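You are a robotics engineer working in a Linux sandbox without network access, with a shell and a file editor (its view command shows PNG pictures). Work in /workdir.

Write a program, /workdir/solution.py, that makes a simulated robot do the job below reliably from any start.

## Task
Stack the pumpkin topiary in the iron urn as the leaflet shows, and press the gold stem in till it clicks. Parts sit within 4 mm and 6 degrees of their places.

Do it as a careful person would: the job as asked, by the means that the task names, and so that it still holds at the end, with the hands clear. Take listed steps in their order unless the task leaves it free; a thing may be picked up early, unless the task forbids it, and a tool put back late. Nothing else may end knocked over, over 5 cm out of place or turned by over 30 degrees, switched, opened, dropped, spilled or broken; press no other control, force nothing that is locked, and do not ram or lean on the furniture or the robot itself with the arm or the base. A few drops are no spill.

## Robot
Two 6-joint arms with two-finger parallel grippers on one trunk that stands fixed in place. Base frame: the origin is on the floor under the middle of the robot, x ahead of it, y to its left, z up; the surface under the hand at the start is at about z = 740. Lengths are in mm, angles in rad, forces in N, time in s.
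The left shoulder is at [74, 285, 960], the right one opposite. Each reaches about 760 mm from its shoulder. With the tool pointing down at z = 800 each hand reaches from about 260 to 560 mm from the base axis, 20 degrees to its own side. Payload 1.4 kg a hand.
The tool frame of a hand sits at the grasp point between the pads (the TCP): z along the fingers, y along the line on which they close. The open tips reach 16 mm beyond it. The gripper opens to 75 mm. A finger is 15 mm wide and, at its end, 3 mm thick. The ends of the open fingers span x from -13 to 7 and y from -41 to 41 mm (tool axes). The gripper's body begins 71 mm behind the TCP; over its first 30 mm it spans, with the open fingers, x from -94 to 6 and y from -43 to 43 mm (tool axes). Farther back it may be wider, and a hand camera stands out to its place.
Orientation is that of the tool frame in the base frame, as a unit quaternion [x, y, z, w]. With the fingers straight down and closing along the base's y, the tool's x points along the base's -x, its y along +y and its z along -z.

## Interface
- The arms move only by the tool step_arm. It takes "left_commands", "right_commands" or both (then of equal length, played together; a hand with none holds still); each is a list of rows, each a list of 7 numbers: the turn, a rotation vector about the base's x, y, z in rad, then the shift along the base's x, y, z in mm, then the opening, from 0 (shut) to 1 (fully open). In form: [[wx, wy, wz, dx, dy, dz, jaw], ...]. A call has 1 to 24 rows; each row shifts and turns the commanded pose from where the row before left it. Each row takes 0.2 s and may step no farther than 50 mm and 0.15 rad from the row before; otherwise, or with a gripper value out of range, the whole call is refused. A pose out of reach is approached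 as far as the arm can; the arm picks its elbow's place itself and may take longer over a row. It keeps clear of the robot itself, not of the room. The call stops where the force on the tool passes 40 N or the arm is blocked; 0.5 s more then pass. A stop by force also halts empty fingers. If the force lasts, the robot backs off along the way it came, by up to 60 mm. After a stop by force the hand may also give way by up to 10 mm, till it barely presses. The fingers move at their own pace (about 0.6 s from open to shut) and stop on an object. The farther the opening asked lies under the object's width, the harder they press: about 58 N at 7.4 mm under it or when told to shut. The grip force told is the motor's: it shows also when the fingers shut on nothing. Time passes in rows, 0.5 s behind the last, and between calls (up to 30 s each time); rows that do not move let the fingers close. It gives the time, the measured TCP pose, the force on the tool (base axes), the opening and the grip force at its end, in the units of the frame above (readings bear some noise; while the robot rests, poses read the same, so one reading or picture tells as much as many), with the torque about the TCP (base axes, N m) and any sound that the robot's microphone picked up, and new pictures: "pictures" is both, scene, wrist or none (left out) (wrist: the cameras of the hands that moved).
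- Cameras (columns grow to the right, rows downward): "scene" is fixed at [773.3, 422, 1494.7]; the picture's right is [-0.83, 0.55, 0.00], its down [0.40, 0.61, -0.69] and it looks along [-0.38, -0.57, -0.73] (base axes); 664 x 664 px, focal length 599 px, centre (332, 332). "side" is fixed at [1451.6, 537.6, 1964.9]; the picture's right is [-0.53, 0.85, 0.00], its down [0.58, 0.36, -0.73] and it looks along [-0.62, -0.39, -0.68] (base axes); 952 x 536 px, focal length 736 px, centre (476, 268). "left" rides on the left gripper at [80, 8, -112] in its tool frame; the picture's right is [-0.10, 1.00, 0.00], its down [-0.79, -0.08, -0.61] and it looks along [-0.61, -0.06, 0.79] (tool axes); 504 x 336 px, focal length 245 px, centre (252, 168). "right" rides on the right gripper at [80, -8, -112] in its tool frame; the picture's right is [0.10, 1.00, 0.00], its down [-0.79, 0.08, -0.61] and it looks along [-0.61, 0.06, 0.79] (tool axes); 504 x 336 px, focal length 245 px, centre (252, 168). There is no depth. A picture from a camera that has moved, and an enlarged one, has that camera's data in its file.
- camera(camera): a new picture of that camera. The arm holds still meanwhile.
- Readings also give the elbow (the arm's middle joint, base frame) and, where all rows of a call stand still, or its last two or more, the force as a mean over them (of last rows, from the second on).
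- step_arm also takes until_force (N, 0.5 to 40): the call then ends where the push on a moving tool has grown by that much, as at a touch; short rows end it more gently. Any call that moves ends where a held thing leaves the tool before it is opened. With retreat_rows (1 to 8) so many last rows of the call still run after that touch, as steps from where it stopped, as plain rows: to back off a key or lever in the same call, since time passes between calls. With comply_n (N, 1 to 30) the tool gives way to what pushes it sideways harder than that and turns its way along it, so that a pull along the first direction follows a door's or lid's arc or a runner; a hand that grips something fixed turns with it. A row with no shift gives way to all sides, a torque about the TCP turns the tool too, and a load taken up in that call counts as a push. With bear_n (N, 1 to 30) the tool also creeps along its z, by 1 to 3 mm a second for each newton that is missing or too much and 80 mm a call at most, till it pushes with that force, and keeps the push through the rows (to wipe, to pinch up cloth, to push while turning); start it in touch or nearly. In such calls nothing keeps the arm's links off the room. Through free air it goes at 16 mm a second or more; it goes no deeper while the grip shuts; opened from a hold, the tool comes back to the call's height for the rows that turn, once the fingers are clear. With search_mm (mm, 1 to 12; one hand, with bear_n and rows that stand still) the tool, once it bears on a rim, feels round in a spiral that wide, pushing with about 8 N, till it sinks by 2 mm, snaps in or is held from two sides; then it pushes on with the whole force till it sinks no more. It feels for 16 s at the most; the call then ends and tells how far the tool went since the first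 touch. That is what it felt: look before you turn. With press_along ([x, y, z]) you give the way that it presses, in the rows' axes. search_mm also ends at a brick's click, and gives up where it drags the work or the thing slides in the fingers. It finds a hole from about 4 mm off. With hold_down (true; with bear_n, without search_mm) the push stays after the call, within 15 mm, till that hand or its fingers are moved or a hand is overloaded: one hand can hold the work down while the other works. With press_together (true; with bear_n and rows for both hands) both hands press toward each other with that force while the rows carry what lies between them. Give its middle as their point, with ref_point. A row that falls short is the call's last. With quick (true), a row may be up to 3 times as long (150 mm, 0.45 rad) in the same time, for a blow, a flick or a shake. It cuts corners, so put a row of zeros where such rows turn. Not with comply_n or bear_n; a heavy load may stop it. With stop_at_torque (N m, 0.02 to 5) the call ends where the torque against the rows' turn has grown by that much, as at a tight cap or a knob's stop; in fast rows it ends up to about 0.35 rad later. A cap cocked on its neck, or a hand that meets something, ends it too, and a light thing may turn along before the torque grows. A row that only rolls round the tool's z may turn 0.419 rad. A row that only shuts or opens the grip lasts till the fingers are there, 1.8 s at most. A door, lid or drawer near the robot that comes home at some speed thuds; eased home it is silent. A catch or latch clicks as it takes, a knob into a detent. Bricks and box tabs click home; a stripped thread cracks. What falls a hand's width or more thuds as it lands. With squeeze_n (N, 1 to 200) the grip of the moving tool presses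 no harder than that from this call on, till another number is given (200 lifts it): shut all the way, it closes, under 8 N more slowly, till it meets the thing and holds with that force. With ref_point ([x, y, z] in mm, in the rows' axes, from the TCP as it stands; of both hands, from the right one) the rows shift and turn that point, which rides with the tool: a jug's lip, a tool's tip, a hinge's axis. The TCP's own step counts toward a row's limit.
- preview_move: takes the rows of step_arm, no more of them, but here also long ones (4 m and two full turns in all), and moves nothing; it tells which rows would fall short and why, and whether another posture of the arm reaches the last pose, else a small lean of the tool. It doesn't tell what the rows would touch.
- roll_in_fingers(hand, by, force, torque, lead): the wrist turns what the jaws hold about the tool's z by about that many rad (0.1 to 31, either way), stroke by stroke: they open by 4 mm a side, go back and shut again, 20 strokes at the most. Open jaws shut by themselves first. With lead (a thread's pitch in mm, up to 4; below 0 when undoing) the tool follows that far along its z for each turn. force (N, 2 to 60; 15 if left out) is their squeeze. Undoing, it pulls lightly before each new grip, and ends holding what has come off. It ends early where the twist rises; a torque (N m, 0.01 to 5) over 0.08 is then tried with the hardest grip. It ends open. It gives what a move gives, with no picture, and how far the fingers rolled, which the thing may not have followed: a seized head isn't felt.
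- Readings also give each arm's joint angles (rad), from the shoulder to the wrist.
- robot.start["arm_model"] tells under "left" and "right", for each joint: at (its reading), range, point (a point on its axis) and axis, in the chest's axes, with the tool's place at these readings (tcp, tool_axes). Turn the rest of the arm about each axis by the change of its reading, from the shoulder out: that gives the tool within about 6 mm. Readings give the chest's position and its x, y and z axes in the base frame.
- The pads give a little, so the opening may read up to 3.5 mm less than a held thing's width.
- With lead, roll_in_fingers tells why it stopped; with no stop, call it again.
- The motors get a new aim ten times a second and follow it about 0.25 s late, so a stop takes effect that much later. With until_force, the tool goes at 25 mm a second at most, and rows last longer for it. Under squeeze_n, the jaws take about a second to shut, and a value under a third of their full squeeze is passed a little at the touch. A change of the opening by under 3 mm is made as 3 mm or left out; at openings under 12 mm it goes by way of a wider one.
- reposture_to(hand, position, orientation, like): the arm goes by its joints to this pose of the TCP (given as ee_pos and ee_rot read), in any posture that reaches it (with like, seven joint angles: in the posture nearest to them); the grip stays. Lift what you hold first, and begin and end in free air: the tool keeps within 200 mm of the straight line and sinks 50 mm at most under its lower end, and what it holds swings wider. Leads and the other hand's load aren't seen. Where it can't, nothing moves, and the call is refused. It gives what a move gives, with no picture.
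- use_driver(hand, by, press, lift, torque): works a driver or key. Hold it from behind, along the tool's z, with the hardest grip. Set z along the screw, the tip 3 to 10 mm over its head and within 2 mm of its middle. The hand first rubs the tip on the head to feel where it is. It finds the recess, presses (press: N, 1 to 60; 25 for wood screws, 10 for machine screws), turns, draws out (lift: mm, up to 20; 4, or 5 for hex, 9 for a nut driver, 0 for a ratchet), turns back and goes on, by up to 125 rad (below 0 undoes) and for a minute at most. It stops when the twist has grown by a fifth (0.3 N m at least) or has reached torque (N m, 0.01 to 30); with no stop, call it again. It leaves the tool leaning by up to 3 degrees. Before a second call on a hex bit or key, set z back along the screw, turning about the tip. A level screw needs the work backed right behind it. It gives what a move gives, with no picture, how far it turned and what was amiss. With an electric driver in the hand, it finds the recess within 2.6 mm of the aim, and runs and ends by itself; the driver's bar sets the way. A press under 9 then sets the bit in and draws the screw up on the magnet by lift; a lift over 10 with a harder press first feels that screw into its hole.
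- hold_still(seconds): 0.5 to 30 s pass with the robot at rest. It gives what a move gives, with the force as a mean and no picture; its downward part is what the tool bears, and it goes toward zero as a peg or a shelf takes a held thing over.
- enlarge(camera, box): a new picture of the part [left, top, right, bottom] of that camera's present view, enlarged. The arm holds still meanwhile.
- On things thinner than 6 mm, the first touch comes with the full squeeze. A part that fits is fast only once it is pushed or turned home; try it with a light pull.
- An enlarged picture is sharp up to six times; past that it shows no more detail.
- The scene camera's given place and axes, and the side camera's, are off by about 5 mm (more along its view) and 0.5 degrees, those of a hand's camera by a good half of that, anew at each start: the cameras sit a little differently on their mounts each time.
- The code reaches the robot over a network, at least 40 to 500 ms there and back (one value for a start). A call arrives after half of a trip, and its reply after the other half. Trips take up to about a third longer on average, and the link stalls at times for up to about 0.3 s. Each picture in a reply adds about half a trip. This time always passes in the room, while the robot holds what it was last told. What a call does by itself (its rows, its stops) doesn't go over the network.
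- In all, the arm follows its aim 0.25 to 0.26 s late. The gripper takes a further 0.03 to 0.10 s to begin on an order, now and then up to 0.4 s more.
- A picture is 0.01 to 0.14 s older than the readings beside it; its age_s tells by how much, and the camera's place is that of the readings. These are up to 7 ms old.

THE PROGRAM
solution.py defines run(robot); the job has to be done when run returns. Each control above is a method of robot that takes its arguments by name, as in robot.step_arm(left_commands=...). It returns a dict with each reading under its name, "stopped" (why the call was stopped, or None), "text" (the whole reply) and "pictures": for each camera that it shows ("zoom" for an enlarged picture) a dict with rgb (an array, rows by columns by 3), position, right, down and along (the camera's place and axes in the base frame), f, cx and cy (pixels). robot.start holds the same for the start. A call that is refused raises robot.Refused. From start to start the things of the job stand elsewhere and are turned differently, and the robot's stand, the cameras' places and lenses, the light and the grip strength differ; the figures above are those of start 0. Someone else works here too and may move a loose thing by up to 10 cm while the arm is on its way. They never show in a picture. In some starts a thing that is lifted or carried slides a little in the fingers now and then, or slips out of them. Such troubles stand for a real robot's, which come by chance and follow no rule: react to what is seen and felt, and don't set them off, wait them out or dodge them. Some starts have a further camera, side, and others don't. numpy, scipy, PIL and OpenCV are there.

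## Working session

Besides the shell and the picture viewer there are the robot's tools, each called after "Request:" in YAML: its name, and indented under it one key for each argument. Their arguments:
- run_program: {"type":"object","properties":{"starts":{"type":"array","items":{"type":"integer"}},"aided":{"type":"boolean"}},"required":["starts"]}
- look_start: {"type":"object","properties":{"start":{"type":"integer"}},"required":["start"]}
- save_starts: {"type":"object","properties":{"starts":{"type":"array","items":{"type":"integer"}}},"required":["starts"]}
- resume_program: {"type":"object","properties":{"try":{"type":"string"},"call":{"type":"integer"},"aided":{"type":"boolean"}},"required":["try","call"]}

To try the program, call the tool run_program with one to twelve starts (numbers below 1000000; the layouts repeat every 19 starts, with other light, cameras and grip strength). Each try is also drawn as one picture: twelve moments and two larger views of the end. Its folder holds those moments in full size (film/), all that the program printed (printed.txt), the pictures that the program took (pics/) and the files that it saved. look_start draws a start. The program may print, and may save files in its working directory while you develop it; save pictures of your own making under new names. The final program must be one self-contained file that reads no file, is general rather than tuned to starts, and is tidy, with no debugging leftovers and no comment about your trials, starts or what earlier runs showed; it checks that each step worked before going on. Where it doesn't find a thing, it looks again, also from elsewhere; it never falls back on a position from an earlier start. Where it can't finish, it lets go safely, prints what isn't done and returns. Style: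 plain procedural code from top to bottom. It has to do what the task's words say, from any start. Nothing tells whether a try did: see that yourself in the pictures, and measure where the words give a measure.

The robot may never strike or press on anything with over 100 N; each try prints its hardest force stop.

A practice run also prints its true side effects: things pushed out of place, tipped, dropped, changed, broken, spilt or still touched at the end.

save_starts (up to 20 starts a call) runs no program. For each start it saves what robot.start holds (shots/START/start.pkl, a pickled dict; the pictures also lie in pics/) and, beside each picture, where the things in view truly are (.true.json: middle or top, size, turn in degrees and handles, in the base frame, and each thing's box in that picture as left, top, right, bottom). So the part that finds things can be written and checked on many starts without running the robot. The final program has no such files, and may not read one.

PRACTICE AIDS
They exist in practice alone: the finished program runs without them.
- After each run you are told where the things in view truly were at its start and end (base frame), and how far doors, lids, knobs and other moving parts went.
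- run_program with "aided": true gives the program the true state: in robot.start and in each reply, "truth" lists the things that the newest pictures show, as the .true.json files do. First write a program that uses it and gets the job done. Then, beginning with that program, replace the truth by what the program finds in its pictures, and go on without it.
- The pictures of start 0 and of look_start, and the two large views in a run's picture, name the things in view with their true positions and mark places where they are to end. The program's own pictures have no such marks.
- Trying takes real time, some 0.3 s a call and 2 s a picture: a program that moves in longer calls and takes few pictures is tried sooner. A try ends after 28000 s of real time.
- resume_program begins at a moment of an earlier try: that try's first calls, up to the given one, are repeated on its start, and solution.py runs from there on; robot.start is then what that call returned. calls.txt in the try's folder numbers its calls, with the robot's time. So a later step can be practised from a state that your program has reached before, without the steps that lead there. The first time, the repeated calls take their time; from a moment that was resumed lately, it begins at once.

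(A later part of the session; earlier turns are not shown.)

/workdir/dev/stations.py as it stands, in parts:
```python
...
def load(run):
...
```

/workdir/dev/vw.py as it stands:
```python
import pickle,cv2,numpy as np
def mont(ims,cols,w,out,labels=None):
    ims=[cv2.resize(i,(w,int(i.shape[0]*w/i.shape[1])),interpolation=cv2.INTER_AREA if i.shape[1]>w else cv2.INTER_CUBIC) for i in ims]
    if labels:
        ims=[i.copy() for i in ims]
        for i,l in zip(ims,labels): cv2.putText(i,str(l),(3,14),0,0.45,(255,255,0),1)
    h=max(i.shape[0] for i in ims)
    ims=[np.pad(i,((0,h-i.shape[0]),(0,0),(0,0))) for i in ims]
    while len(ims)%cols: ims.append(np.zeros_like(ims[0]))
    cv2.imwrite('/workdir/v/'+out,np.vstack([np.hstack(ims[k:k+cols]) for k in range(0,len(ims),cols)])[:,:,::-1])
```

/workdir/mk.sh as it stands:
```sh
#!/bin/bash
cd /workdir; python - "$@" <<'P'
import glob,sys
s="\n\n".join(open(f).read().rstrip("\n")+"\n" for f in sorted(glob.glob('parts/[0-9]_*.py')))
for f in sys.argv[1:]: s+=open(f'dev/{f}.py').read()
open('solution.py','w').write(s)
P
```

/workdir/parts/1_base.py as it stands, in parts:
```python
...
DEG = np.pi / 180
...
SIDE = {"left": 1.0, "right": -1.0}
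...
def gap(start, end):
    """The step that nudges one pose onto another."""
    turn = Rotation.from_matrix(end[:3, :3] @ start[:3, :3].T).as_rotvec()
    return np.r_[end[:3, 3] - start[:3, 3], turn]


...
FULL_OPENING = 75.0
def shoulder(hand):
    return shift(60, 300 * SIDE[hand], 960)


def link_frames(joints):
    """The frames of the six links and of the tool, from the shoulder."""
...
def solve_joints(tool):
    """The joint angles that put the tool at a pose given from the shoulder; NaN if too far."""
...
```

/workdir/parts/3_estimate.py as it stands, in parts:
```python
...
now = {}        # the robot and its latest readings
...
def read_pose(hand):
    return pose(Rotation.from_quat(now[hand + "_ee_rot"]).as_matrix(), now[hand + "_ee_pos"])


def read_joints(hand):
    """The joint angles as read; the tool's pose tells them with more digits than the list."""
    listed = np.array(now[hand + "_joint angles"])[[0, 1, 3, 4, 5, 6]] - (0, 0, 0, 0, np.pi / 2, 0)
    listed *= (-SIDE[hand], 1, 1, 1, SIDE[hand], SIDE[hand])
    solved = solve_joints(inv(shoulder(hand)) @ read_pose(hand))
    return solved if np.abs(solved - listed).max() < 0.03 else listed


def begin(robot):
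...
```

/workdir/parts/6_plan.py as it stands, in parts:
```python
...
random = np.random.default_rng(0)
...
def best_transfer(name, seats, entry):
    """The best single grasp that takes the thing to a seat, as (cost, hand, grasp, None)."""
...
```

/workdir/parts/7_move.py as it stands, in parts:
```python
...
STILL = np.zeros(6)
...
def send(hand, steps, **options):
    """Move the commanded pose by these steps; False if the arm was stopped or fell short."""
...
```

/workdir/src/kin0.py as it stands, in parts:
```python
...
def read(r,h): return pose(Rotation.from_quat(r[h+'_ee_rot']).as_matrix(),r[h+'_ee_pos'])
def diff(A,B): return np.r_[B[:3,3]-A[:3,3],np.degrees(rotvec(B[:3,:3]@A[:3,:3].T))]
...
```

View /workdir/runs/010_start2/film.png

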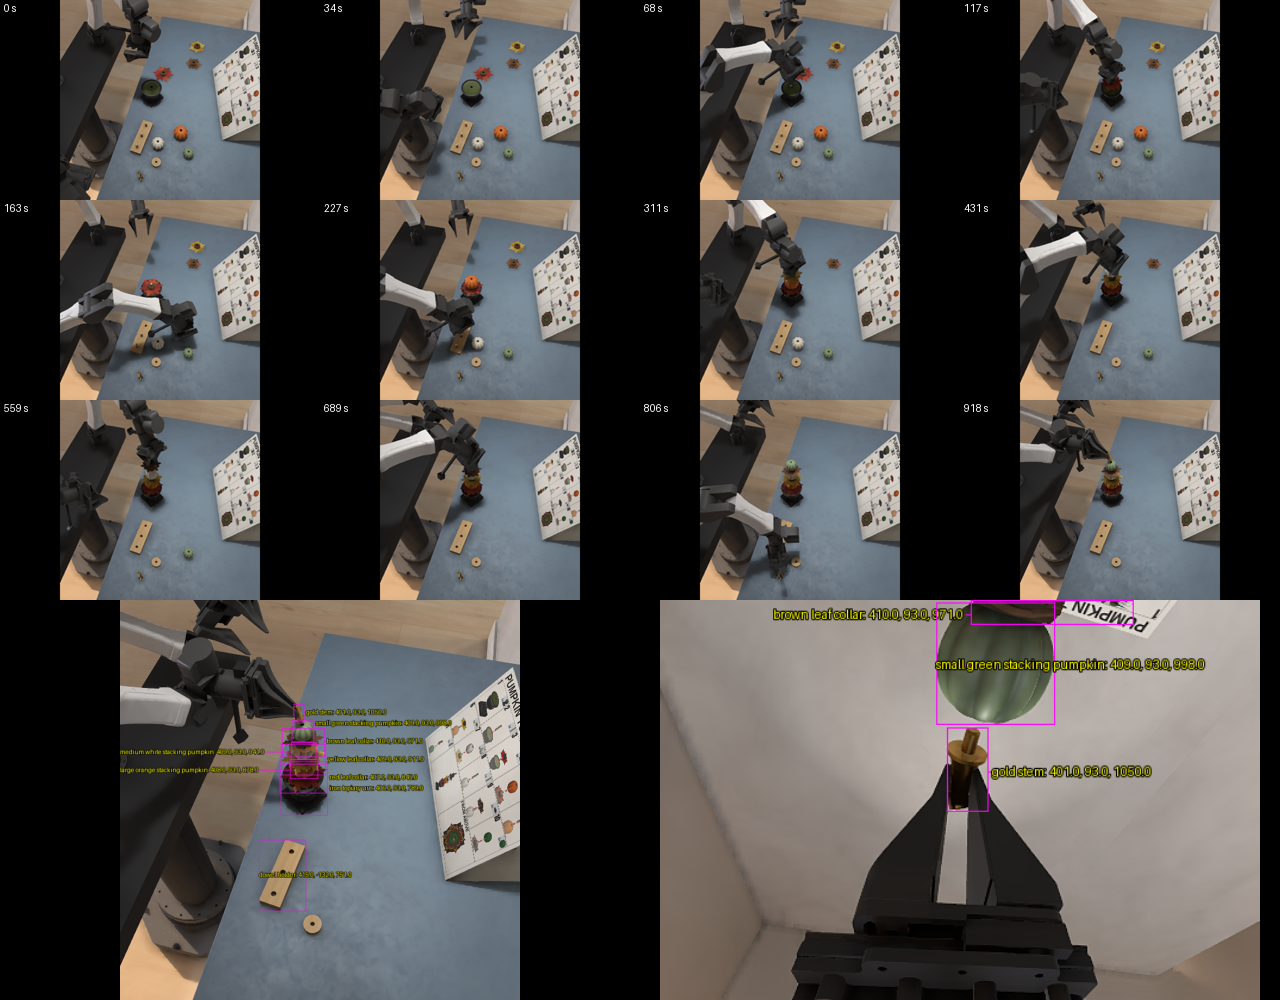

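```bash
cd /workdir; cat > dev/lg.sh <<'E'
#!/bin/bash
# usage: lg.sh run from to [pattern to drop]
awk -v a=${2:-0} -v b=${3:-99999} '$1+0>=a && $1+0<=b' /workdir/runs/$1/out.txt | grep -vE "${4:- ok  | pic |find_path|watch|best_transfer.*dowel}" | sed 's/  */ /g; s/ pumpkin//g; s/ collar//g' | cut -c1-${5:-175}
E
chmod +x dev/lg.sh; grep -c " pic " runs/010_start*/out.txt; dev/lg.sh 010_start2 62 130; tail -1 runs/010_start2/out.txt
```

```text
runs/010_start2/out.txt:217
runs/010_start7/out.txt:315
 62.2 - reach right P[401.6 92.9 890.8]/155/-148 1.50 = True miss [ 1.4 -0.5 -0.1 -0.2 0. 0.2] 
 64.1 - reach right P[401.6 92.7 882. ]/155/-147 0.70 = True miss [ 0.1 -0.4 0.3 0.1 -0.1 -0.1] 
 64.1 < line_up = P[405.2 95. 819.6]/0/86 [2.1s]
 70.2 - reach right P[402.1 92.6 880.8]/155/-145 0.45 = True miss [-0.5 0. -0.1 0.1 -0.1 -0.1] 
 70.2 > lower right third dowel P[405.2 95. 819.6]/0/86 18.30
 71.2 step [-0.6 0. -2. 0.1 -0.1 -0.1] tcp [402.5 92.2 877.9] F [-2.3, -0.9, 0.1] open 8.8
 72.2 step [-0.5 0.4 -2. 0.1 -0.2 0.1] tcp [402.8 93.3 877. ] F [1.6, 2.5, 0.7] open 8.8
 73.2 step [-0.8 -0.7 -2. -0.4 0.1 0. ] tcp [402.3 92.7 874.7] F [1.2, 0.2, 1.8] open 8.8
 74.1 step [-0.2 -0.1 -2. -0.2 0.1 0.1] tcp [401.5 92.4 874.2] F [-1.4, -1.1, -0.1] open 8.8
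 75.1 step [ 0.3 0.2 -5. -0.1 0. -0. ] tcp [402. 92.3 872.3] F [-1.1, 0.5, 0.8] open 8.8
 76.1 step [ 0. 0.2 -5. -0.1 0. -0. ] tcp [402. 92.6 865.3] F [-1.3, 0.4, 0.4] open 8.8
 77.1 step [ 0. 0. -5. 0.1 0. 0.1] tcp [401.1 93.4 858.6] F [-1.8, -3.2, 1.2] open 8.8
 78.1 step [ 0.6 -0.5 -5. 0. -0. -0. ] tcp [402.5 92.3 858.6] F [0.6, 0.6, 4.8] open 8.8
 79.0 step [-0.3 0.2 -5. -0. 0.1 0.1] tcp [402.5 92.4 858.5] F [-0.4, 0.5, 6.6] open 8.8
 79.0 < lower = [ -1.13 -0.38 -10.69 -0.01 0. 0.01] tcp [402.5 92.4 858.5] F [-0.4, 0.5, 6.6] open 8.8 off [ 0.5 -0.1 -0.5 0.1 -0. -0.1] 
 81.6 - set_jaw right 27.80 = None tcp [402.6 92.2 858.8] F [-1.0, -0.7, 0.9] open 27.9 
 84.4 - reach right P[394.2 86.4 904.5]/155/-145 3 = True miss [-0.8 -0.2 -2.6 -0.4 0. 0.1] 
 84.4 < insert = True [2.2s]
 88.7 - travel right [ 0.57 -0.68 2.47 0.44 0.32 0.65] = True tcp [ 276.1 -128.3 998.6] F [-0.4, 0.8, 0.6] open 27.9 
 88.7 - sits_well third dowel 79.50 = True P[ 0.4 -0.2 79.5]/0/-61 
 88.7 < add_part = True [3.8s]
 88.7 > add_part red 98
 88.7 - best_transfer red (arr(6, 4, 4), [0. 0. 0. 0. 0. 0.]) 28.49 = (0.03, left, P[-4.3 0. 21.1]/152/180, None) 
 88.7 > pick left red P[-4.3 0. 21.1]/152/180
 90.6 - set_jaw left 54.00 = None tcp [300.8 294.6 960.3] F [0.5, 0.4, 0.9] open 54.1 
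 94.2 - travel left [-0.14 0.34 2.23 0.07 0.09 0.14] = True tcp [422.7 260.6 804.5] F [0.0, 0.4, 0.6] open 54.1 
 95.3 - reach left P[421.1 261.4 801. ]/152/-177 2 = True miss [ 0.2 0.4 1.7 0.2 -0.2 -0.2] 
 96.7 - reach left P[421.1 261.4 779. ]/152/-177 2 = True miss [-0.7 0.5 -0.6 -0.3 0.2 -0.3] 
 99.9 - reach left P[420.9 261.2 761. ]/152/-177 = True miss [ 0.2 -0.1 -0.5 -0.1 -0.1 -0. ] 
 101.8 - set_jaw left 0 = None tcp [422. 260.8 761.6] F [-0.9, -0.4, 2.0] open 34.0 
 105.6 - reach left P[422. 260.8 801.6]/152/-177 3 = True miss [-0.5 -0. -1.1 -0. 0.1 -0.1] 
 105.6 < pick = True 
 105.6 > insert left red 98
 105.6 > line_up left red 98
 110.3 - travel left [-0.54 0.26 1.87 0.52 -0.03 -0.09] = True tcp [405.2 96.8 907.4] F [0.2, 0.1, 0.5] open 34.0 
 111.3 - reach left P[402.1 97.1 902.3]/152/146 1.50 = True miss [-0.2 0.3 -0.2 0.1 0.2 -0.1] 
 114.7 - reach left P[401.3 97.3 902. ]/153/145 1.50 = True miss [-0.1 -0. 1.2 -0.2 -0. 0.1] 
 119.6 - reach left P[401.3 97.3 893.1]/153/145 0.70 = True miss [ 0. 0. -0.5 0. -0. 0.1] 
 119.6 < line_up = P[404.8 94.8 838.1]/0/-34 [2.0s]
 125.3 - reach left P[401.3 97.2 891.5]/153/145 0.45 = True miss [ 0.6 -0.7 1.1 -0. -0.3 -0.1] 
 125.3 > lower left red P[404.8 94.8 838.1]/0/-34 28.39
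 126.3 step [ 0.5 -0.7 -2.1 -0. -0.3 -0.1] tcp [402.8 97.2 890.6] F [-2.1, 0.4, 0.5] open 34.0
 127.3 step [-1.6 0. -2.1 0.1 0.1 -0.2] tcp [401.1 97.3 887.9] F [-2.4, 1.2, -0.9] open 34.0
 128.3 step [ 0.1 0. -2.1 -0.1 0.2 0. ] tcp [401.9 96.4 887.9] F [0.2, -1.0, 0.5] open 34.0
 129.3 step [-0.7 0.9 -2.1 0.1 0.4 0.1] tcp [401.2 97.5 885.6] F [0.4, -0.5, 0.4] open 34.0
 917.9  errors {'left joints': array([ 2.3, -0.5,  0.5,  0.2, -0.3,  2.1]), 'left sag': array([0. , 0.5, 0.1, 0.8, 0.4, 0. ]), 'right joints': array([ 2.1, -1. ,  0.7,  0.5,  0.4, -0.8]), 'right sag': array([ 0. ,  0.7, -0.1,  1.4,  0.9,  0. ])} cpu 60.808558033
```

```bash
cd /workdir; for r in 010_start2 010_start7; do dev/lg.sh $r 130 2000 | grep -E "add_part|< pick|< insert|sits_well|< lower|!!|put_aside|find_again|line_up = None" | cut -c1-150; done
```

```text
 136.3 < lower = [-3.59 1. -9.66 0.01 0.02 0. ] tcp [402.9 97.2 859.3] F [0.0, 0.8, 1.9] open 34.0 off [ 1.7 -0.1 -0.3 -0.1 -0.3 0. ] 
 141.8 < insert = True [2.1s]
 145.9 - sits_well red 98 = True P[-0.6 0.6 97.6]/0/179 
 145.9 < add_part = True [3.1s]
 145.9 > add_part orange 112
 167.4 < pick = True 
 194.8 < lower = [ -2.2 -1.15 -10.17 -0.01 0.01 0. ] tcp [405.5 93.9 884.5] F [0.8, 0.7, 0.8] open 63.2 off [ 1.2 0.7 -0.8 0.2 -0.2 -0.1] 
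 200.4 < insert = True [2.4s]
 204.5 - sits_well orange 112 = True P[ -1.9 -0.4 111.3]/0/-109 
 204.5 < add_part = True [3.5s]
 204.5 > add_part second dowel 145.50
 227.8 < pick = True 
 256.0 < lower = [-0.51 -1.6 -7.37 -0.01 0. -0. ] tcp [400.7 93.1 923.8] F [-1.5, -0.9, 3.7] open 8.8 off [-0.8 1.1 -0.7 0.1 -0.2 0.1] 
 261.1 < insert = True [2.8s]
 265.9 - sits_well second dowel 145.50 = True P[ -1.9 -0.8 145.5]/0/-58 
 265.9 < add_part = True [4.3s]
 265.9 > add_part yellow 164
 286.6 < pick = True 
 318.9 < lower = [-1.89 -0.91 -8.88 0. 0.01 -0.01] tcp [402.2 91.9 924.5] F [-0.5, -1.4, 4.8] open 33.3 off [ 0.8 -0.8 -1. -0.2 -0.3 -0. ] 
 324.2 < insert = True [2.1s]
 331.7 - sits_well yellow 164 = True P[ -1.8 -1.5 163.2]/0/-120 
 331.7 < add_part = True [2.8s]
 331.7 > add_part white 178
 345.1 < pick = False 
 368.4 < pick = False 
 388.6 < pick = False 
 416.4 < pick = True 
 444.3 < lower = [ 1.5 -3.1 -9.8 -0.01 0.01 0. ] tcp [395.7 94.5 945.7] F [3.4, 2.7, 2.5] open 53.4 off [-0.7 1.6 -0.5 0.5 -0.2 0.1] 
 449.3 < insert = True [2.4s]
 453.5 - sits_well white 178 = True P[ -0.9 -2. 177.3]/0/-143 
 453.5 < add_part = True [6.7s]
 453.5 > add_part first dowel 205.50
 481.7 < pick = True 
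 511.4 < lower = [ -7.72 2.06 -10.77 0.02 0.04 -0.01] tcp [397.2 97.8 987. ] F [-0.5, 0.0, 4.0] open 8.8 off [ 3.1 -1.8 -0.8 -0.7 -1.3 0.1] 
 516.7 < insert = True [2.3s]
 520.6 - sits_well first dowel 205.50 = True P[ -2.3 -1.6 205.2]/1/-62 
 520.6 < add_part = True [3.7s]
 520.6 > add_part brown 224
 541.8 < pick = True 
 575.2 < lower = [-3.36 0.86 -8.44 0.02 0.03 0. ] tcp [398.9 95.8 984.9] F [0.6, -0.2, 4.1] open 33.3 off [ 3.7 -1.7 -0.3 -0.7 -1.4 0. ] 
 580.5 < insert = True [2.1s]
 585.0 - sits_well brown 224 = False P[ -1.7 -2.3 223. ]/1/180 
 606.2 < pick = True 
 629.9 < lower = [-4.2 2.19 -9.86 0.02 0.03 -0. ] tcp [396.4 96.5 984.5] F [-1.4, 0.2, 3.0] open 33.7 off [ 2.6 -1. -0.8 -0.7 -1.3 0.1] 
 635.2 < insert = True 
 641.1 - sits_well brown 224 = True P[ -1.9 -1.9 223.2]/1/180 
 641.1 < add_part = True [5.9s]
 641.1 > add_part green 238
 661.4 < pick = True 
 688.3 < lower = [ 0.35 -1.14 -7.05 -0.01 0.01 0. ] tcp [ 396.2 93.2 1002.8] F [1.0, 1.1, 1.2] open 44.2 off [ 0.2 1.4 0. 0.6 -0.4 0.1] 
 692.8 < insert = True [2.0s]
 696.7 - sits_well green 238 = False P[ -1.4 -2.6 237.2]/1/-107 
 717.3 < pick = True 
 736.0 < lower = [-3.25 1.97 -7.91 0.01 0.03 -0. ] tcp [ 397.7 95.1 1003.1] F [0.3, -0.5, 2.9] open 44.5 off [ 2.2 -1.5 -0.5 -0.6 -1.4 -0.1] 
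 741.5 < insert = True 
 745.8 - sits_well green 238 = False P[ -2.5 -2.2 237.3]/0/-108 
 765.7 < pick = True 
 784.1 < lower = [-3.17 2.45 -7.57 0.01 0.01 -0.01] tcp [ 399.2 94.5 1002.6] F [0.1, -0.1, 3.4] open 44.2 off [ 2.7 -1.8 -0.5 -0.7 -1.4 -0.1] 
 789.7 < insert = True [2.4s]
 794.7 - sits_well green 238 = True P[ -1.6 -1.9 237. ]/0/-109 
 794.7 < add_part = True [9.8s]
 794.7 > add_part gold stem 278
 816.7 < pick = True 
 847.1 < lower = [-0.67 -0.47 -8.42 -0.03 0.01 0. ] tcp [ 380.5 88.2 1042.7] F [0.2, -0.8, 1.9] open 10.5 off [ 0.8 0.5 12.6 0.4 -0.1 -0.1] 
 871.5 < lower = [ 0.25 -1.09 -8.31 -0.02 0.01 -0. ] tcp [ 378.8 88.8 1042.4] F [0.1, 0.2, 1.5] open 10.5 off [-0.2 0.1 12.7 0.3 -0. -0.1] 
 891.4 < lower = [ 0.95 -1.63 -8.07 -0.03 0.01 -0. ] tcp [ 378. 91.8 1042.9] F [-0.2, -2.7, 0.2] open 10.5 off [-0.5 0.7 13. 0.3 -0.2 0.1] 
 914.0 < lower = [-0.37 -1.27 -7.05 -0.02 0.01 -0. ] tcp [ 378.6 94.1 1043.3] F [0.1, 1.6, 1.5] open 10.5 off [ 0.2 1. 13.6 0.4 -0.1 0.1] 
 916.5 < insert = False [7.7s]
 916.5 > put_aside right
 917.9 < put_aside = None 
 917.9 < add_part = False [8.1s]
 137.2 < pick = True 
 162.1 < lower = [-2.04 1.5 -7.77 0. 0.01 0. ] tcp [466.2 90.8 858.6] F [-1.0, -0.6, 5.3] open 33.5 off [ 1.1 -1.1 -1.3 -0.1 -0.4 -0.1] 
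 167.8 < insert = True 
 172.7 - sits_well red 98 = True P[-0.6 0.4 97.3]/0/-178 
 172.7 < add_part = True [2.2s]
 172.7 > add_part orange 112
 196.9 < pick = True 
 240.3 < lower = [-0.41 -1.27 -7.53 -0. 0.01 -0.01] tcp [466.4 88.3 900.3] F [-0.9, -0.1, -0.4] open 63.0 off [-0.2 0.1 15.4 -0. 0.2 0.1] 
 262.3 < lower = [-1.78 -2.91 -7.19 -0.01 0.01 -0. ] tcp [468. 90.7 883.8] F [1.0, 1.2, 2.4] open 63.0 off [ 1.8 2.6 -0.9 0.8 -0.6 0.2] 
 268.2 < insert = True [5.6s]
 272.2 - sits_well orange 112 = True P[ -1.4 -1.4 111.5]/0/-109 
 272.2 < add_part = True [6.6s]
 272.2 > add_part second dowel 145.50
 294.3 < pick = True 
 312.0 < line_up = None 
 340.4 < lower = [ 0.05 -0.61 -10.67 -0.01 0.02 -0. ] tcp [468.6 91.3 924.3] F [-2.4, -2.1, 0.3] open 8.8 off [ 0.9 0.2 -0.7 0.5 -0.5 -0. ] 
 347.2 < insert = True [3.8s]
 351.9 - sits_well second dowel 145.50 = True P[ -1.2 -2.7 145.1]/0/-44 
 351.9 < add_part = True [4.9s]
 351.9 > add_part yellow 164
 373.9 < pick = True 
 405.4 < lower = [-0.92 -1.19 -8.24 0. 0.01 -0. ] tcp [466.9 92.3 924.5] F [-1.7, 1.8, 1.3] open 33.5 off [ 0.5 -0.1 -1.1 -0.2 -0.3 0.2] 
 411.2 < insert = True 
 418.5 - sits_well yellow 164 = False P[ -0.5 -3.1 163. ]/0/-120 
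 440.8 < pick = True 
 453.7 < line_up = None 
 466.1 < line_up = None 
 500.8 < lower = [-1.42 -1.05 -9.98 -0.01 0.01 -0. ] tcp [466.9 90.5 925. ] F [-0.2, 0.3, 2.9] open 33.2 off [ 1.4 1.4 -1.8 0.6 -0.7 0.1] 
 506.5 < insert = True [3.6s]
 511.5 - sits_well yellow 164 = False P[ -0.9 -3.1 163. ]/0/-120 
 529.7 < pick = True 
 560.2 < lower = [-1.46 1.72 -7.61 0. 0.01 0.01] tcp [467.2 96.2 924.9] F [0.7, 0.1, 3.7] open 33.8 off [ 1. -0.1 -1. -0.2 -0.3 0.1] 
 565.7 < insert = True 
 570.1 - sits_well yellow 164 = True P[ -2.1 -0.9 163.1]/0/-121 
 570.1 < add_part = True [10.3s]
 570.1 > add_part white 178
 594.9 < pick = True 
 622.0 < lower = [-1.26 1.06 -8.06 0.01 0.01 -0. ] tcp [467.9 94. 946. ] F [1.0, -0.1, 3.2] open 53.5 off [-0.4 -0.4 -1.1 -0.2 -0.1 -0.2] 
 628.4 < insert = True [2.3s]
 633.6 - sits_well white 178 = True P[ -2.9 -0.5 177.7]/1/-108 
 633.6 < add_part = True [3.8s]
 633.6 > add_part third dowel 205.50
 666.0 < pick = True 
 715.3 < lower = [-3.18 0.96 -8.42 0.01 0.02 -0. ] tcp [469.9 93.8 986.5] F [1.0, 0.2, 2.2] open 8.8 off [ 2.9 -1.5 0. -0.3 -0.7 -0.1] 
 720.2 < insert = True [3.9s]
 725.5 - sits_well third dowel 205.50 = True P[ -2.5 -1.2 205.8]/0/-21 
 725.5 < add_part = True [5.3s]
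 725.5 > add_part brown 224
 744.9 < pick = True 
 777.4 < lower = [-1.5 -0.1 -7.66 0. 0.02 -0. ] tcp [468.5 94.2 984.7] F [-0.5, 1.6, 1.9] open 33.5 off [ 1.2 0. -0.9 -0.3 -0.9 0.1] 
 783.9 < insert = True [2.3s]
 790.4 - sits_well brown 224 = False P[ -2.5 -1.7 223. ]/1/-120 
 808.4 < pick = True 
 836.2 < lower = [ -0.57 2.13 -10.66 0.02 0.03 0.01] tcp [469.3 93.2 984.9] F [-3.3, 1.2, 1.0] open 33.8 off [ 1.1 -1.9 -1.5 -0.5 -1.1 -0.1] 
 842.0 < insert = True [2.1s]
 847.3 - sits_well brown 224 = False P[ -3.7 -0.6 222.5]/0/-118 
 868.6 < pick = True 
 894.6 < lower = [ -2.41 2.37 -11.52 0.02 0.03 0. ] tcp [471.6 93.3 984.5] F [-2.2, 0.4, 1.9] open 33.8 off [ 1.9 -1.2 -1.5 -0.6 -1.1 -0.1] 
 901.3 < insert = True [2.1s]
 906.6 - sits_well brown 224 = False P[ -4.5 -1.6 222. ]/1/-120 
 929.3 < pick = True 
 953.2 < lower = [-1.45 2.85 -7.58 0.01 0.02 0. ] tcp [472.4 91.9 985.1] F [0.9, -0.4, 3.3] open 33.8 off [ 2.5 -1.4 -1.3 -0.4 -1. 0. ] 
 959.1 < insert = True 
 964.3 - sits_well brown 224 = False P[ -4.7 -0.7 223. ]/0/-121 
 988.0 < pick = True 
1021.4 < lower = [-1.08 0.38 -9.13 0.01 0.02 -0. ] tcp [469.6 93.3 985. ] F [0.5, -0.2, 2.2] open 33.5 off [ 1.6 -0.5 -0.9 -0.4 -0.8 0.1] 
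1027.5 < insert = True 
1033.5 - sits_well brown 224 = False P[ -3.4 -0.8 223. ]/0/-120 
1055.4 < pick = True 
1083.2 < lower = [-4.03 1.98 -9.05 0.01 0.03 0. ] tcp [471.4 92.8 985.1] F [2.2, 0.2, 3.0] open 33.8 off [ 1.8 -1. -1. -0.5 -1.2 0.1] 
1089.2 < insert = True [2.1s]
1094.5 - sits_well brown 224 = False P[ -4.4 -1.4 222.6]/1/-120 
1116.0 < pick = True 
1141.2 < lower = [ -3.17 0.66 -10.35 0.01 0.03 -0. ] tcp [471.3 93.1 985. ] F [-1.3, 0.9, 3.2] open 33.8 off [ 2.3 -0.2 -1.2 -0.7 -1.3 0. ] 
1146.9 < insert = True [2.0s]
1152.4 - sits_well brown 224 = False P[ -4. -0.6 222.5]/0/-120 
1174.4 < pick = True 
1201.4 < lower = [ -5.72 3.7 -11.11 0.02 0.03 0. ] tcp [472.5 91.8 984.9] F [-0.9, -0.3, 3.4] open 33.8 off [ 3.1 -2.1 -1. -0.6 -1.2 -0. ] 
1207.2 < insert = True [2.0s]
1212.6 - sits_well brown 224 = False P[ -3.8 -1.3 222.4]/1/-120 
1233.8 < pick = True 
1265.3 < lower = [ -3.89 2.69 -11.05 0.02 0.03 -0. ] tcp [469.9 92. 985. ] F [1.9, -0.8, 5.2] open 33.8 off [ 0.8 -1.5 -1.1 -0.5 -0.9 -0. ] 
1271.1 < insert = True [2.1s]
1276.2 - sits_well brown 224 = False P[ -2.5 -1.4 222.8]/0/-120 
1276.2 < add_part = False [30.3s]
```

```bash
cd /workdir; cat > dev/fric.py <<'E'


import pickle
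def run(robot):
    begin(robot);now.update({hand + " jaw": FULL_OPENING for hand in SIDE}, clicked=False, failed={})
    hand='right';aim=read_pose(hand);LOG=[];rng=np.random.default_rng(1)
    def go(q,n,still=0):
        nonlocal aim
        q0=solve_joints(inv(shoulder(hand))@aim)
        T=[aim]+list(shoulder(hand)@link_frames(np.linspace(q0,q,n+1)[1:])[:,6]);aim=T[-1]
        ok=send(hand,[gap(a,b) for a,b in zip(T,T[1:])]+[STILL]*still)
        LOG.append((q,read_joints(hand),ok,n,still,now[hand+'_ft_force'],now[hand+'_ft_torque']))
    for base in ([0.3,0.3,1.4,0.8,0,-0.3],[0.3,0.5,1.2,-0.2,0.5,1.2],[0.0,0.7,0.7,0.5,0,0]):
        base=np.array(base);go(base,20,1);q=base.copy()
        for i in range(45):
            q=base+0.8*(q-base)+rng.normal(size=6)*rng.choice([.2,.5,1.2])*DEG*np.array([.7,.7,.7,1.3,1.3,1.3])
            go(q,rng.choice([1,2,4]),rng.choice([0,0,1]))
            if i%9==0: go(q,1)
    pickle.dump(LOG,open('fr.pkl','wb'))
E
./mk.sh fric
```

```text
(no output)
```

Request:
run_program:
  starts: [2,7,9]

```text
start 2: the program ran to its end; ended at 175 s after 153 calls; force stops 0; side effects: none; picture: runs/011_start2/film.png
truly, at the start (base frame, mm): iron topiary urn middle [406.0, 93.0, 789.0], turned 145.0 degrees; dowel middle [423.0, -77.0, 769.0], turned -96.0 degrees; red leaf collar middle [427.0, 260.0, 747.0], turned -177.0 degrees; large orange stacking pumpkin middle [587.0, -74.0, 766.0], turned -82.0 degrees; dowel middle [417.0, -132.0, 769.0], turned -96.0 degrees; yellow leaf collar middle [577.0, 507.0, 747.0], turned 90.0 degrees; medium white stacking pumpkin middle [497.0, -148.0, 763.0], turned 91.0 degrees; dowel middle [412.0, -186.0, 769.0], turned -96.0 degrees; brown leaf collar middle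 [577.0, 371.0, 747.0], turned -55.0 degrees; small green stacking pumpkin middle [638.0, -161.0, 760.0], turned -108.0 degrees; gold stem middle [455.0, -299.0, 748.0], turned -163.0 degrees; dowel holder middle [417.0, -132.0, 751.0], turned -96.0 degrees; stem rest middle [510.0, -230.0, 748.0], turned -90.0 degrees
truly, at the end (base frame, mm): iron topiary urn middle [406.0, 93.0, 789.0], turned 145.0 degrees; dowel middle [423.0, -77.0, 769.0], turned -96.0 degrees; red leaf collar middle [427.0, 260.0, 747.0], turned -177.0 degrees; large orange stacking pumpkin middle [587.0, -74.0, 766.0], turned -82.0 degrees; dowel middle [417.0, -132.0, 769.0], turned -96.0 degrees; yellow leaf collar middle [577.0, 507.0, 747.0], turned 90.0 degrees; medium white stacking pumpkin middle [497.0, -148.0, 763.0], turned 91.0 degrees; dowel middle [412.0, -186.0, 769.0], turned -96.0 degrees; brown leaf collar middle [577.0, 371.0, 747.0], turned -55.0 degrees; small green stacking pumpkin middle [638.0, -161.0, 760.0], turned -108.0 degrees; gold stem middle [455.0, -299.0, 748.0], turned -163.0 degrees; dowel holder middle [417.0, -132.0, 751.0], turned -96.0 degrees; stem rest middle [510.0, -230.0, 748.0], turned -90.0 degrees

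start 7: the program ran to its end; ended at 192 s after 153 calls; force stops 0; side effects: none; picture: runs/011_start7/film.png
truly, at the start (base frame, mm): iron topiary urn middle [469.0, 87.0, 789.0], turned 150.0 degrees; dowel middle [390.0, -115.0, 769.0], turned -73.0 degrees; red leaf collar middle [593.0, 408.0, 747.0], turned 56.0 degrees; large orange stacking pumpkin middle [577.0, -284.0, 766.0], turned -99.0 degrees; dowel middle [406.0, -167.0, 769.0], turned -73.0 degrees; yellow leaf collar middle [392.0, 431.0, 747.0], turned 160.0 degrees; medium white stacking pumpkin middle [326.0, 18.0, 763.0], turned -53.0 degrees; dowel middle [422.0, -220.0, 769.0], turned -73.0 degrees; brown leaf collar middle [386.0, 286.0, 747.0], turned -35.0 degrees; small green stacking pumpkin middle [269.0, -91.0, 760.0], turned -11.0 degrees; gold stem middle [563.0, -76.0, 748.0], turned 5.0 degrees; stem rest middle [410.0, -330.0, 748.0], turned -90.0 degrees; dowel holder middle [406.0, -167.0, 751.0], turned -73.0 degrees
truly, at the end (base frame, mm): iron topiary urn middle [469.0, 87.0, 789.0], turned 150.0 degrees; dowel middle [390.0, -115.0, 769.0], turned -73.0 degrees; red leaf collar middle [593.0, 408.0, 747.0], turned 56.0 degrees; large orange stacking pumpkin middle [577.0, -284.0, 766.0], turned -99.0 degrees; dowel middle [406.0, -167.0, 769.0], turned -73.0 degrees; yellow leaf collar middle [392.0, 431.0, 747.0], turned 160.0 degrees; medium white stacking pumpkin middle [326.0, 18.0, 763.0], turned -53.0 degrees; dowel middle [422.0, -220.0, 769.0], turned -73.0 degrees; brown leaf collar middle [386.0, 286.0, 747.0], turned -35.0 degrees; small green stacking pumpkin middle [269.0, -91.0, 760.0], turned -11.0 degrees; gold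 stem middle [563.0, -76.0, 748.0], turned 5.0 degrees; dowel holder middle [406.0, -167.0, 751.0], turned -73.0 degrees

start 9: the program ran to its end; ended at 175 s after 153 calls; force stops 0; side effects: none; picture: runs/011_start9/film.png
truly, at the start (base frame, mm): iron topiary urn middle [377.0, 9.0, 789.0], turned 78.0 degrees; dowel middle [270.0, -110.0, 769.0], turned -115.0 degrees; red leaf collar middle [281.0, 331.0, 747.0], turned -37.0 degrees; large orange stacking pumpkin middle [369.0, -195.0, 766.0], turned -113.0 degrees; dowel middle [246.0, -160.0, 769.0], turned -115.0 degrees; yellow leaf collar middle [508.0, 358.0, 747.0], turned 150.0 degrees; medium white stacking pumpkin middle [537.0, 87.0, 763.0], turned -20.0 degrees; dowel middle [222.0, -210.0, 769.0], turned -115.0 degrees; brown leaf collar middle [267.0, 150.0, 747.0], turned 157.0 degrees; small green stacking pumpkin middle [409.0, 201.0, 760.0], turned -155.0 degrees; gold stem middle [492.0, -59.0, 748.0], turned 167.0 degrees; stem rest middle [360.0, -280.0, 748.0], turned -90.0 degrees; dowel holder middle [246.0, -160.0, 751.0], turned -115.0 degrees
truly, at the end (base frame, mm): iron topiary urn middle [377.0, 9.0, 789.0], turned 78.0 degrees; dowel middle [270.0, -110.0, 769.0], turned -115.0 degrees; red leaf collar middle [281.0, 331.0, 747.0], turned -37.0 degrees; large orange stacking pumpkin middle [369.0, -195.0, 766.0], turned -113.0 degrees; dowel middle [246.0, -160.0, 769.0], turned -115.0 degrees; yellow leaf collar middle [508.0, 358.0, 747.0], turned 150.0 degrees; medium white stacking pumpkin middle [537.0, 87.0, 763.0], turned -20.0 degrees; dowel middle [222.0, -210.0, 769.0], turned -115.0 degrees; brown leaf collar middle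 [267.0, 150.0, 747.0], turned 157.0 degrees; small green stacking pumpkin middle [409.0, 201.0, 760.0], turned -155.0 degrees; gold stem middle [492.0, -59.0, 748.0], turned 167.0 degrees; dowel holder middle [246.0, -160.0, 751.0], turned -115.0 degrees
```

```bash
cd /workdir; python - <<'E'
import pickle,numpy as np,cv2
try:
    import matplotlib; matplotlib.use('Agg'); import matplotlib.pyplot as plt
except Exception as e: plt=None;print(e)
np.set_printoptions(precision=2,suppress=True,linewidth=200)
W=260;img=np.full((W*3,W*6,3),255,np.uint8)
for r,s in enumerate((2,7,9)):
    L=pickle.load(open(f'runs/011_start{s}/fr.pkl','rb'));print(all(l[2] for l in L))
    C=np.degrees([l[0] for l in L]);M=np.degrees([l[1] for l in L]);lead=C-M;mv=np.diff(M,axis=0);seg=np.cumsum([l[3]==20 for l in L])
    for j in range(6):
        o=np.array([j*W+W//2,r*W+W//2]);cv2.line(img,(j*W,o[1]),(j*W+W-8,o[1]),(200,200,200));cv2.line(img,(o[0],r*W),(o[0],r*W+W-8),(200,200,200))
        for k in (-1,-.5,.5,1): cv2.line(img,(o[0]-5,int(o[1]-k*100)),(o[0]+5,int(o[1]-k*100)),(0,0,0))
        for i in range(1,len(L)):
            if L[i][3]<20: cv2.circle(img,(int(o[0]+np.clip(mv[i-1,j]*70,-125,125)),int(o[1]-np.clip(lead[i,j]*100,-125,125))),2,[(0,0,255),(0,160,0),(255,0,0)][seg[i]-1],-1)
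cv2.imwrite('v/fr.png',img)
E
```

```text
No module named 'matplotlib'
True
True
True
```

View /workdir/v/fr.png

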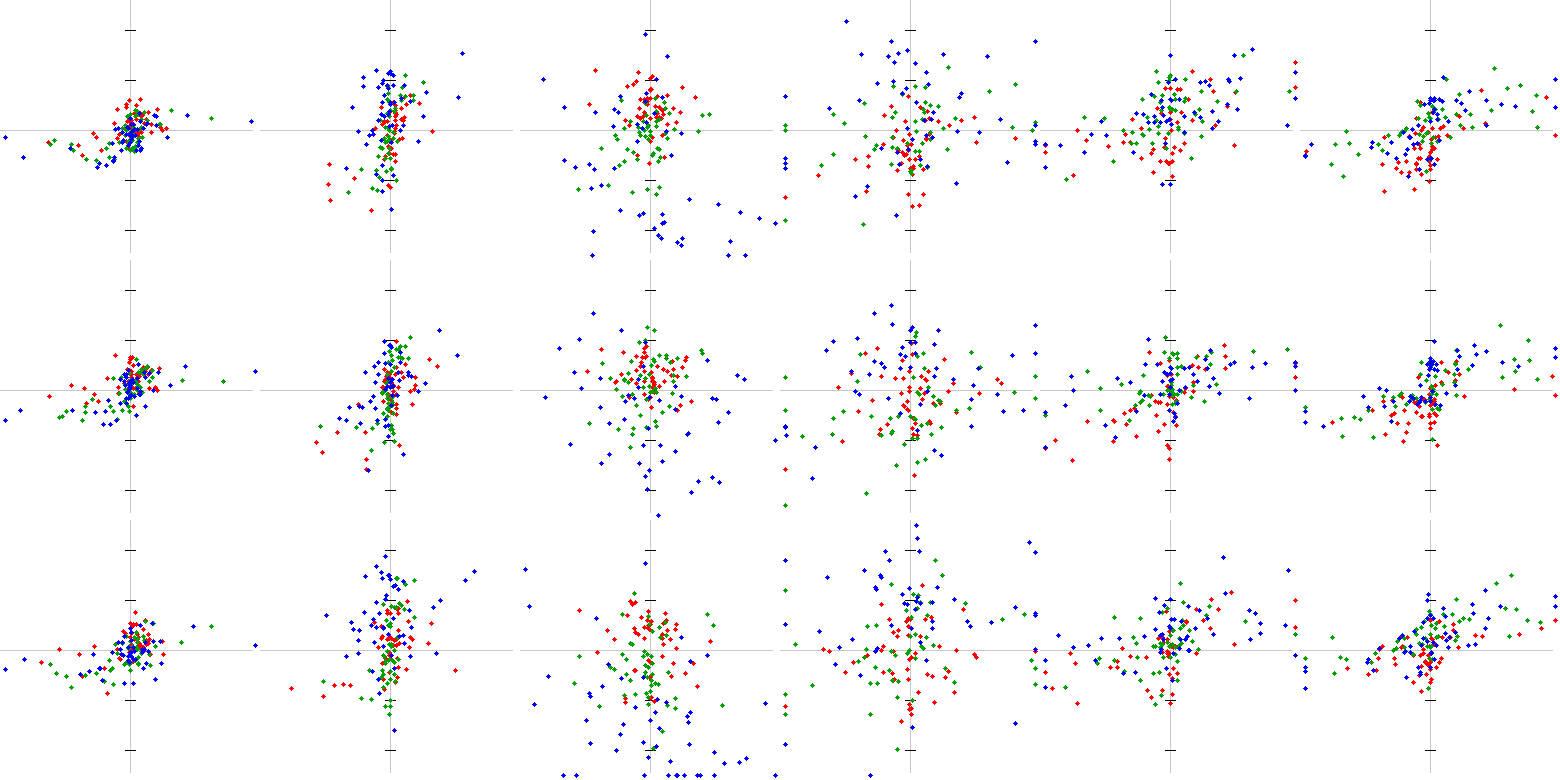

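```bash
cd /workdir; cat > dev/fr2.py <<'E'
exec(open('/workdir/dev/lib.py').read())
L=pickle.load(open(f'runs/011_start2/fr.pkl','rb'))
C=np.array([l[0] for l in L]);M=np.array([l[1] for l in L]);TC=link_frames(C)[:,6];TM=link_frames(M)[:,6]
np.set_printoptions(precision=2,suppress=True,linewidth=220,floatmode='fixed',sign=' ')
for i in list(range(1,24))+list(range(103,115)):
    print(i,L[i][3],L[i][4],'dC',(TC[i]-TC[i-1])[:3,3].round(1),'lead',(TC[i]-TM[i])[:3,3].round(1),'dM',np.degrees(M[i]-M[i-1]),'lead',np.degrees(C[i]-M[i]))
E
python dev/fr2.py
```

```text
1 4 0 dC [ 0.80  1.30 -0.50] lead [ 1.20  2.10 -0.80] dM [ 0.06  0.08  0.34 -0.62  0.10 -0.22] lead [ 0.17  0.09  0.21 -0.62  0.07 -0.19]
2 1 0 dC [ 0.00  0.00  0.00] lead [ 0.80  1.90 -0.70] dM [-0.06  0.18 -0.24  0.13  0.20  0.11] lead [ 0.22 -0.09  0.45 -0.75 -0.13 -0.30]
3 1 0 dC [-1.20 -0.90 -1.50] lead [-0.40  0.80 -2.30] dM [ 0.10 -0.08  0.11 -0.10 -0.23 -0.14] lead [ 0.24  0.08  0.34 -0.23 -0.43 -0.28]
4 1 0 dC [ 0.80  0.60  1.00] lead [ 0.40  1.40 -1.10] dM [-0.00  0.13 -0.19  0.20  0.03 -0.01] lead [ 0.29 -0.09  0.48 -0.64 -0.47 -0.27]
5 1 1 dC [  0.70   2.00  11.80] lead [-0.40  1.30  3.90] dM [ 0.40 -0.27 -0.78  0.04 -0.56  0.03] lead [ 0.20 -0.80  0.60 -0.76 -0.12 -0.16]
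6 1 1 dC [ 1.50  3.30 -4.70] lead [ 0.50  2.00 -1.90] dM [-0.03 -0.12  0.19 -0.60  0.93  0.20] lead [ 0.09  0.23  0.15 -0.37  0.37  0.03]
7 2 1 dC [ 4.30 -6.00 -0.40] lead [ 1.00 -0.40 -2.10] dM [-0.53  0.07  0.18 -0.78 -0.08  0.07] lead [-0.04  0.19  0.19 -0.30 -0.17 -0.19]
8 4 1 dC [ 0.80  1.60 -0.40] lead [ 0.60 -0.60 -2.10] dM [ 0.00  0.09  0.14 -0.60  0.66  0.74] lead [-0.07  0.15  0.22 -0.26  0.04  0.39]
9 1 0 dC [-1.50  1.20 -0.70] lead [-0.20  0.10 -1.10] dM [ 0.13 -0.04  0.37 -0.20 -0.11  0.04] lead [-0.03  0.09  0.08 -0.00  0.16  0.01]
10 1 1 dC [ 1.80 -2.90 -0.60] lead [ 0.80 -1.10 -1.40] dM [-0.00  0.07 -0.07  0.05 -0.66 -0.13] lead [-0.11  0.02  0.31 -0.36 -0.13 -0.00]
11 2 0 dC [-5.90  0.70  1.50] lead [-1.40 -0.30  2.10] dM [ 0.09  0.00  0.02  0.95 -0.03 -0.45] lead [ 0.11 -0.58  0.40 -0.13 -0.34 -0.32]
12 1 0 dC [ 0.00  0.00  0.00] lead [-1.30 -0.30  2.00] dM [ 0.00 -0.02  0.00  0.02 -0.00 -0.00] lead [ 0.10 -0.56  0.40 -0.14 -0.34 -0.32]
13 1 1 dC [ 1.20  0.60 -1.00] lead [-0.20  0.20  1.00] dM [ 0.02 -0.07  0.14 -0.17 -0.05 -0.01] lead [ 0.10 -0.26  0.22 -0.21 -0.31 -0.51]
14 4 0 dC [ -3.60 -15.60  -0.20] lead [-1.50 -1.40  0.30] dM [-1.17 -0.86  0.65  0.92 -1.20 -0.12] lead [-0.12 -0.34  0.33  0.13 -0.11 -0.44]
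15 1 0 dC [ 0.20  3.10 -3.80] lead [-0.60  0.20 -1.90] dM [ 0.16  0.08  0.17 -0.07  0.14  0.04] lead [ 0.14  0.13  0.11  0.08 -0.21  0.17]
16 1 1 dC [ 0.10  4.10  3.90] lead [-0.90  2.30  1.70] dM [ 0.18  0.08 -0.08 -0.17  0.15  0.02] lead [ 0.15 -0.31  0.18 -0.20  0.41 -0.10]
17 1 1 dC [ 1.00  4.50  0.30] lead [ 0.90  2.10  1.70] dM [ 0.46 -0.11  0.20 -0.38  0.32 -0.20] lead [-0.00  0.06 -0.27 -0.15  0.59 -0.04]
18 2 0 dC [ 0.20 -0.30 -2.00] lead [ 0.20  1.20 -0.40] dM [ 0.07  0.06 -0.01 -0.26 -0.07  0.07] lead [-0.03  0.28 -0.34  0.24  0.42 -0.08]
19 1 0 dC [ 2.60  2.20  0.40] lead [-0.10  0.60 -0.90] dM [ 0.16  0.61 -0.86 -0.05  0.27  0.47] lead [-0.03 -0.02  0.25 -0.25  0.30  0.01]
20 1 1 dC [-0.70  1.30  0.90] lead [-0.30  0.60 -0.60] dM [ 0.05  0.01 -0.14  0.14  0.31 -0.15] lead [ 0.04 -0.10  0.31 -0.27  0.09 -0.15]
21 2 0 dC [ 0.30  0.10  0.90] lead [-0.10  1.10  0.30] dM [ 0.01  0.02 -0.04  0.05 -0.18 -0.19] lead [ 0.02 -0.18  0.31 -0.38  0.22 -0.40]
22 1 0 dC [ 0.00  0.00  0.00] lead [-0.10  1.10  0.30] dM [ 0.00  0.00  0.00  0.00  0.00  0.00] lead [ 0.02 -0.18  0.31 -0.38  0.22 -0.40]
23 4 0 dC [-0.40 -0.40 -1.20] lead [-0.50  0.70 -0.90] dM [-0.01 -0.01  0.01 -0.00  0.01  0.01] lead [ 0.04 -0.12  0.39 -0.29  0.11 -0.35]
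103 1 1 dC [-0.80  1.10 -1.70] lead [ 0.50 -2.40 -1.50] dM [ 0.01  0.05  0.21  0.48 -0.11  0.06] lead [-0.05  0.55 -0.93  0.76 -0.55  0.31]
104 1 0 dC [ 0.00  0.00  0.00] lead [ 0.50 -2.40 -1.40] dM [ 0.00 -0.02  0.06 -0.04  0.00  0.00] lead [-0.05  0.56 -0.98  0.80 -0.55  0.31]
105 4 0 dC [ -1.40 -13.60 -22.80] lead [ 0.80 -2.30 -2.70] dM [-0.85  1.03  0.40  2.04 -1.56 -0.32] lead [-0.18  0.76 -1.13  0.88 -0.15 -0.20]
106 1 0 dC [ -4.90 -17.90   5.20] lead [-0.60 -0.50  4.60] dM [-2.27  0.05 -0.45  1.40  1.68 -0.35] lead [-0.08 -0.45  0.18 -0.33  0.04 -0.25]
107 2 0 dC [ 1.20  4.20  7.50] lead [ 0.10  2.10  7.10] dM [ 0.14 -0.11 -0.42 -0.19 -0.22 -0.83] lead [ 0.16 -0.61  0.33 -0.86  0.07 -0.18]
108 2 1 dC [  4.10 -12.70   8.70] lead [ 0.30 -1.10  2.60] dM [ 0.19 -0.29 -0.17 -2.37 -3.14  3.06] lead [ 0.02 -0.06 -0.11 -0.28 -0.38  0.23]
109 4 1 dC [  1.20  16.80   1.20] lead [ 0.50  0.10 -0.20] dM [ 1.73  0.15 -0.78  0.15 -1.22 -0.01] lead [ 0.09 -0.01  0.18 -0.29 -0.22  0.27]
110 1 1 dC [ 0.90  6.20 -2.60] lead [ 1.20  2.20 -2.80] dM [ 0.24 -0.08  0.18 -0.15  0.51 -0.03] lead [ 0.05  0.14  0.33 -0.34  0.49 -0.29]
111 4 0 dC [-1.00 -0.80 -8.30] lead [ 0.10  0.70 -0.30] dM [-0.21 -0.02  1.56 -0.31  0.97 -0.24] lead [ 0.00  0.41 -0.89  0.74  0.20 -0.15]
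112 1 0 dC [ 1.00  2.40  2.60] lead [ 1.20 -0.50  0.20] dM [ 0.17  0.06 -0.51  0.32  0.44 -0.61] lead [-0.19  0.28 -0.38 -0.08  0.48 -0.24]
113 2 1 dC [-2.10  3.00  2.20] lead [-0.10  1.00  1.20] dM [-0.11 -0.12 -0.11  0.23  0.93  0.02] lead [-0.13 -0.10  0.01 -0.05  0.74 -0.28]
114 1 0 dC [ 0.00  0.00  0.00] lead [-0.10  1.00  1.10] dM [ 0.00  0.02 -0.06  0.04  0.00  0.00] lead [-0.13 -0.12  0.07 -0.09  0.74 -0.28]
```

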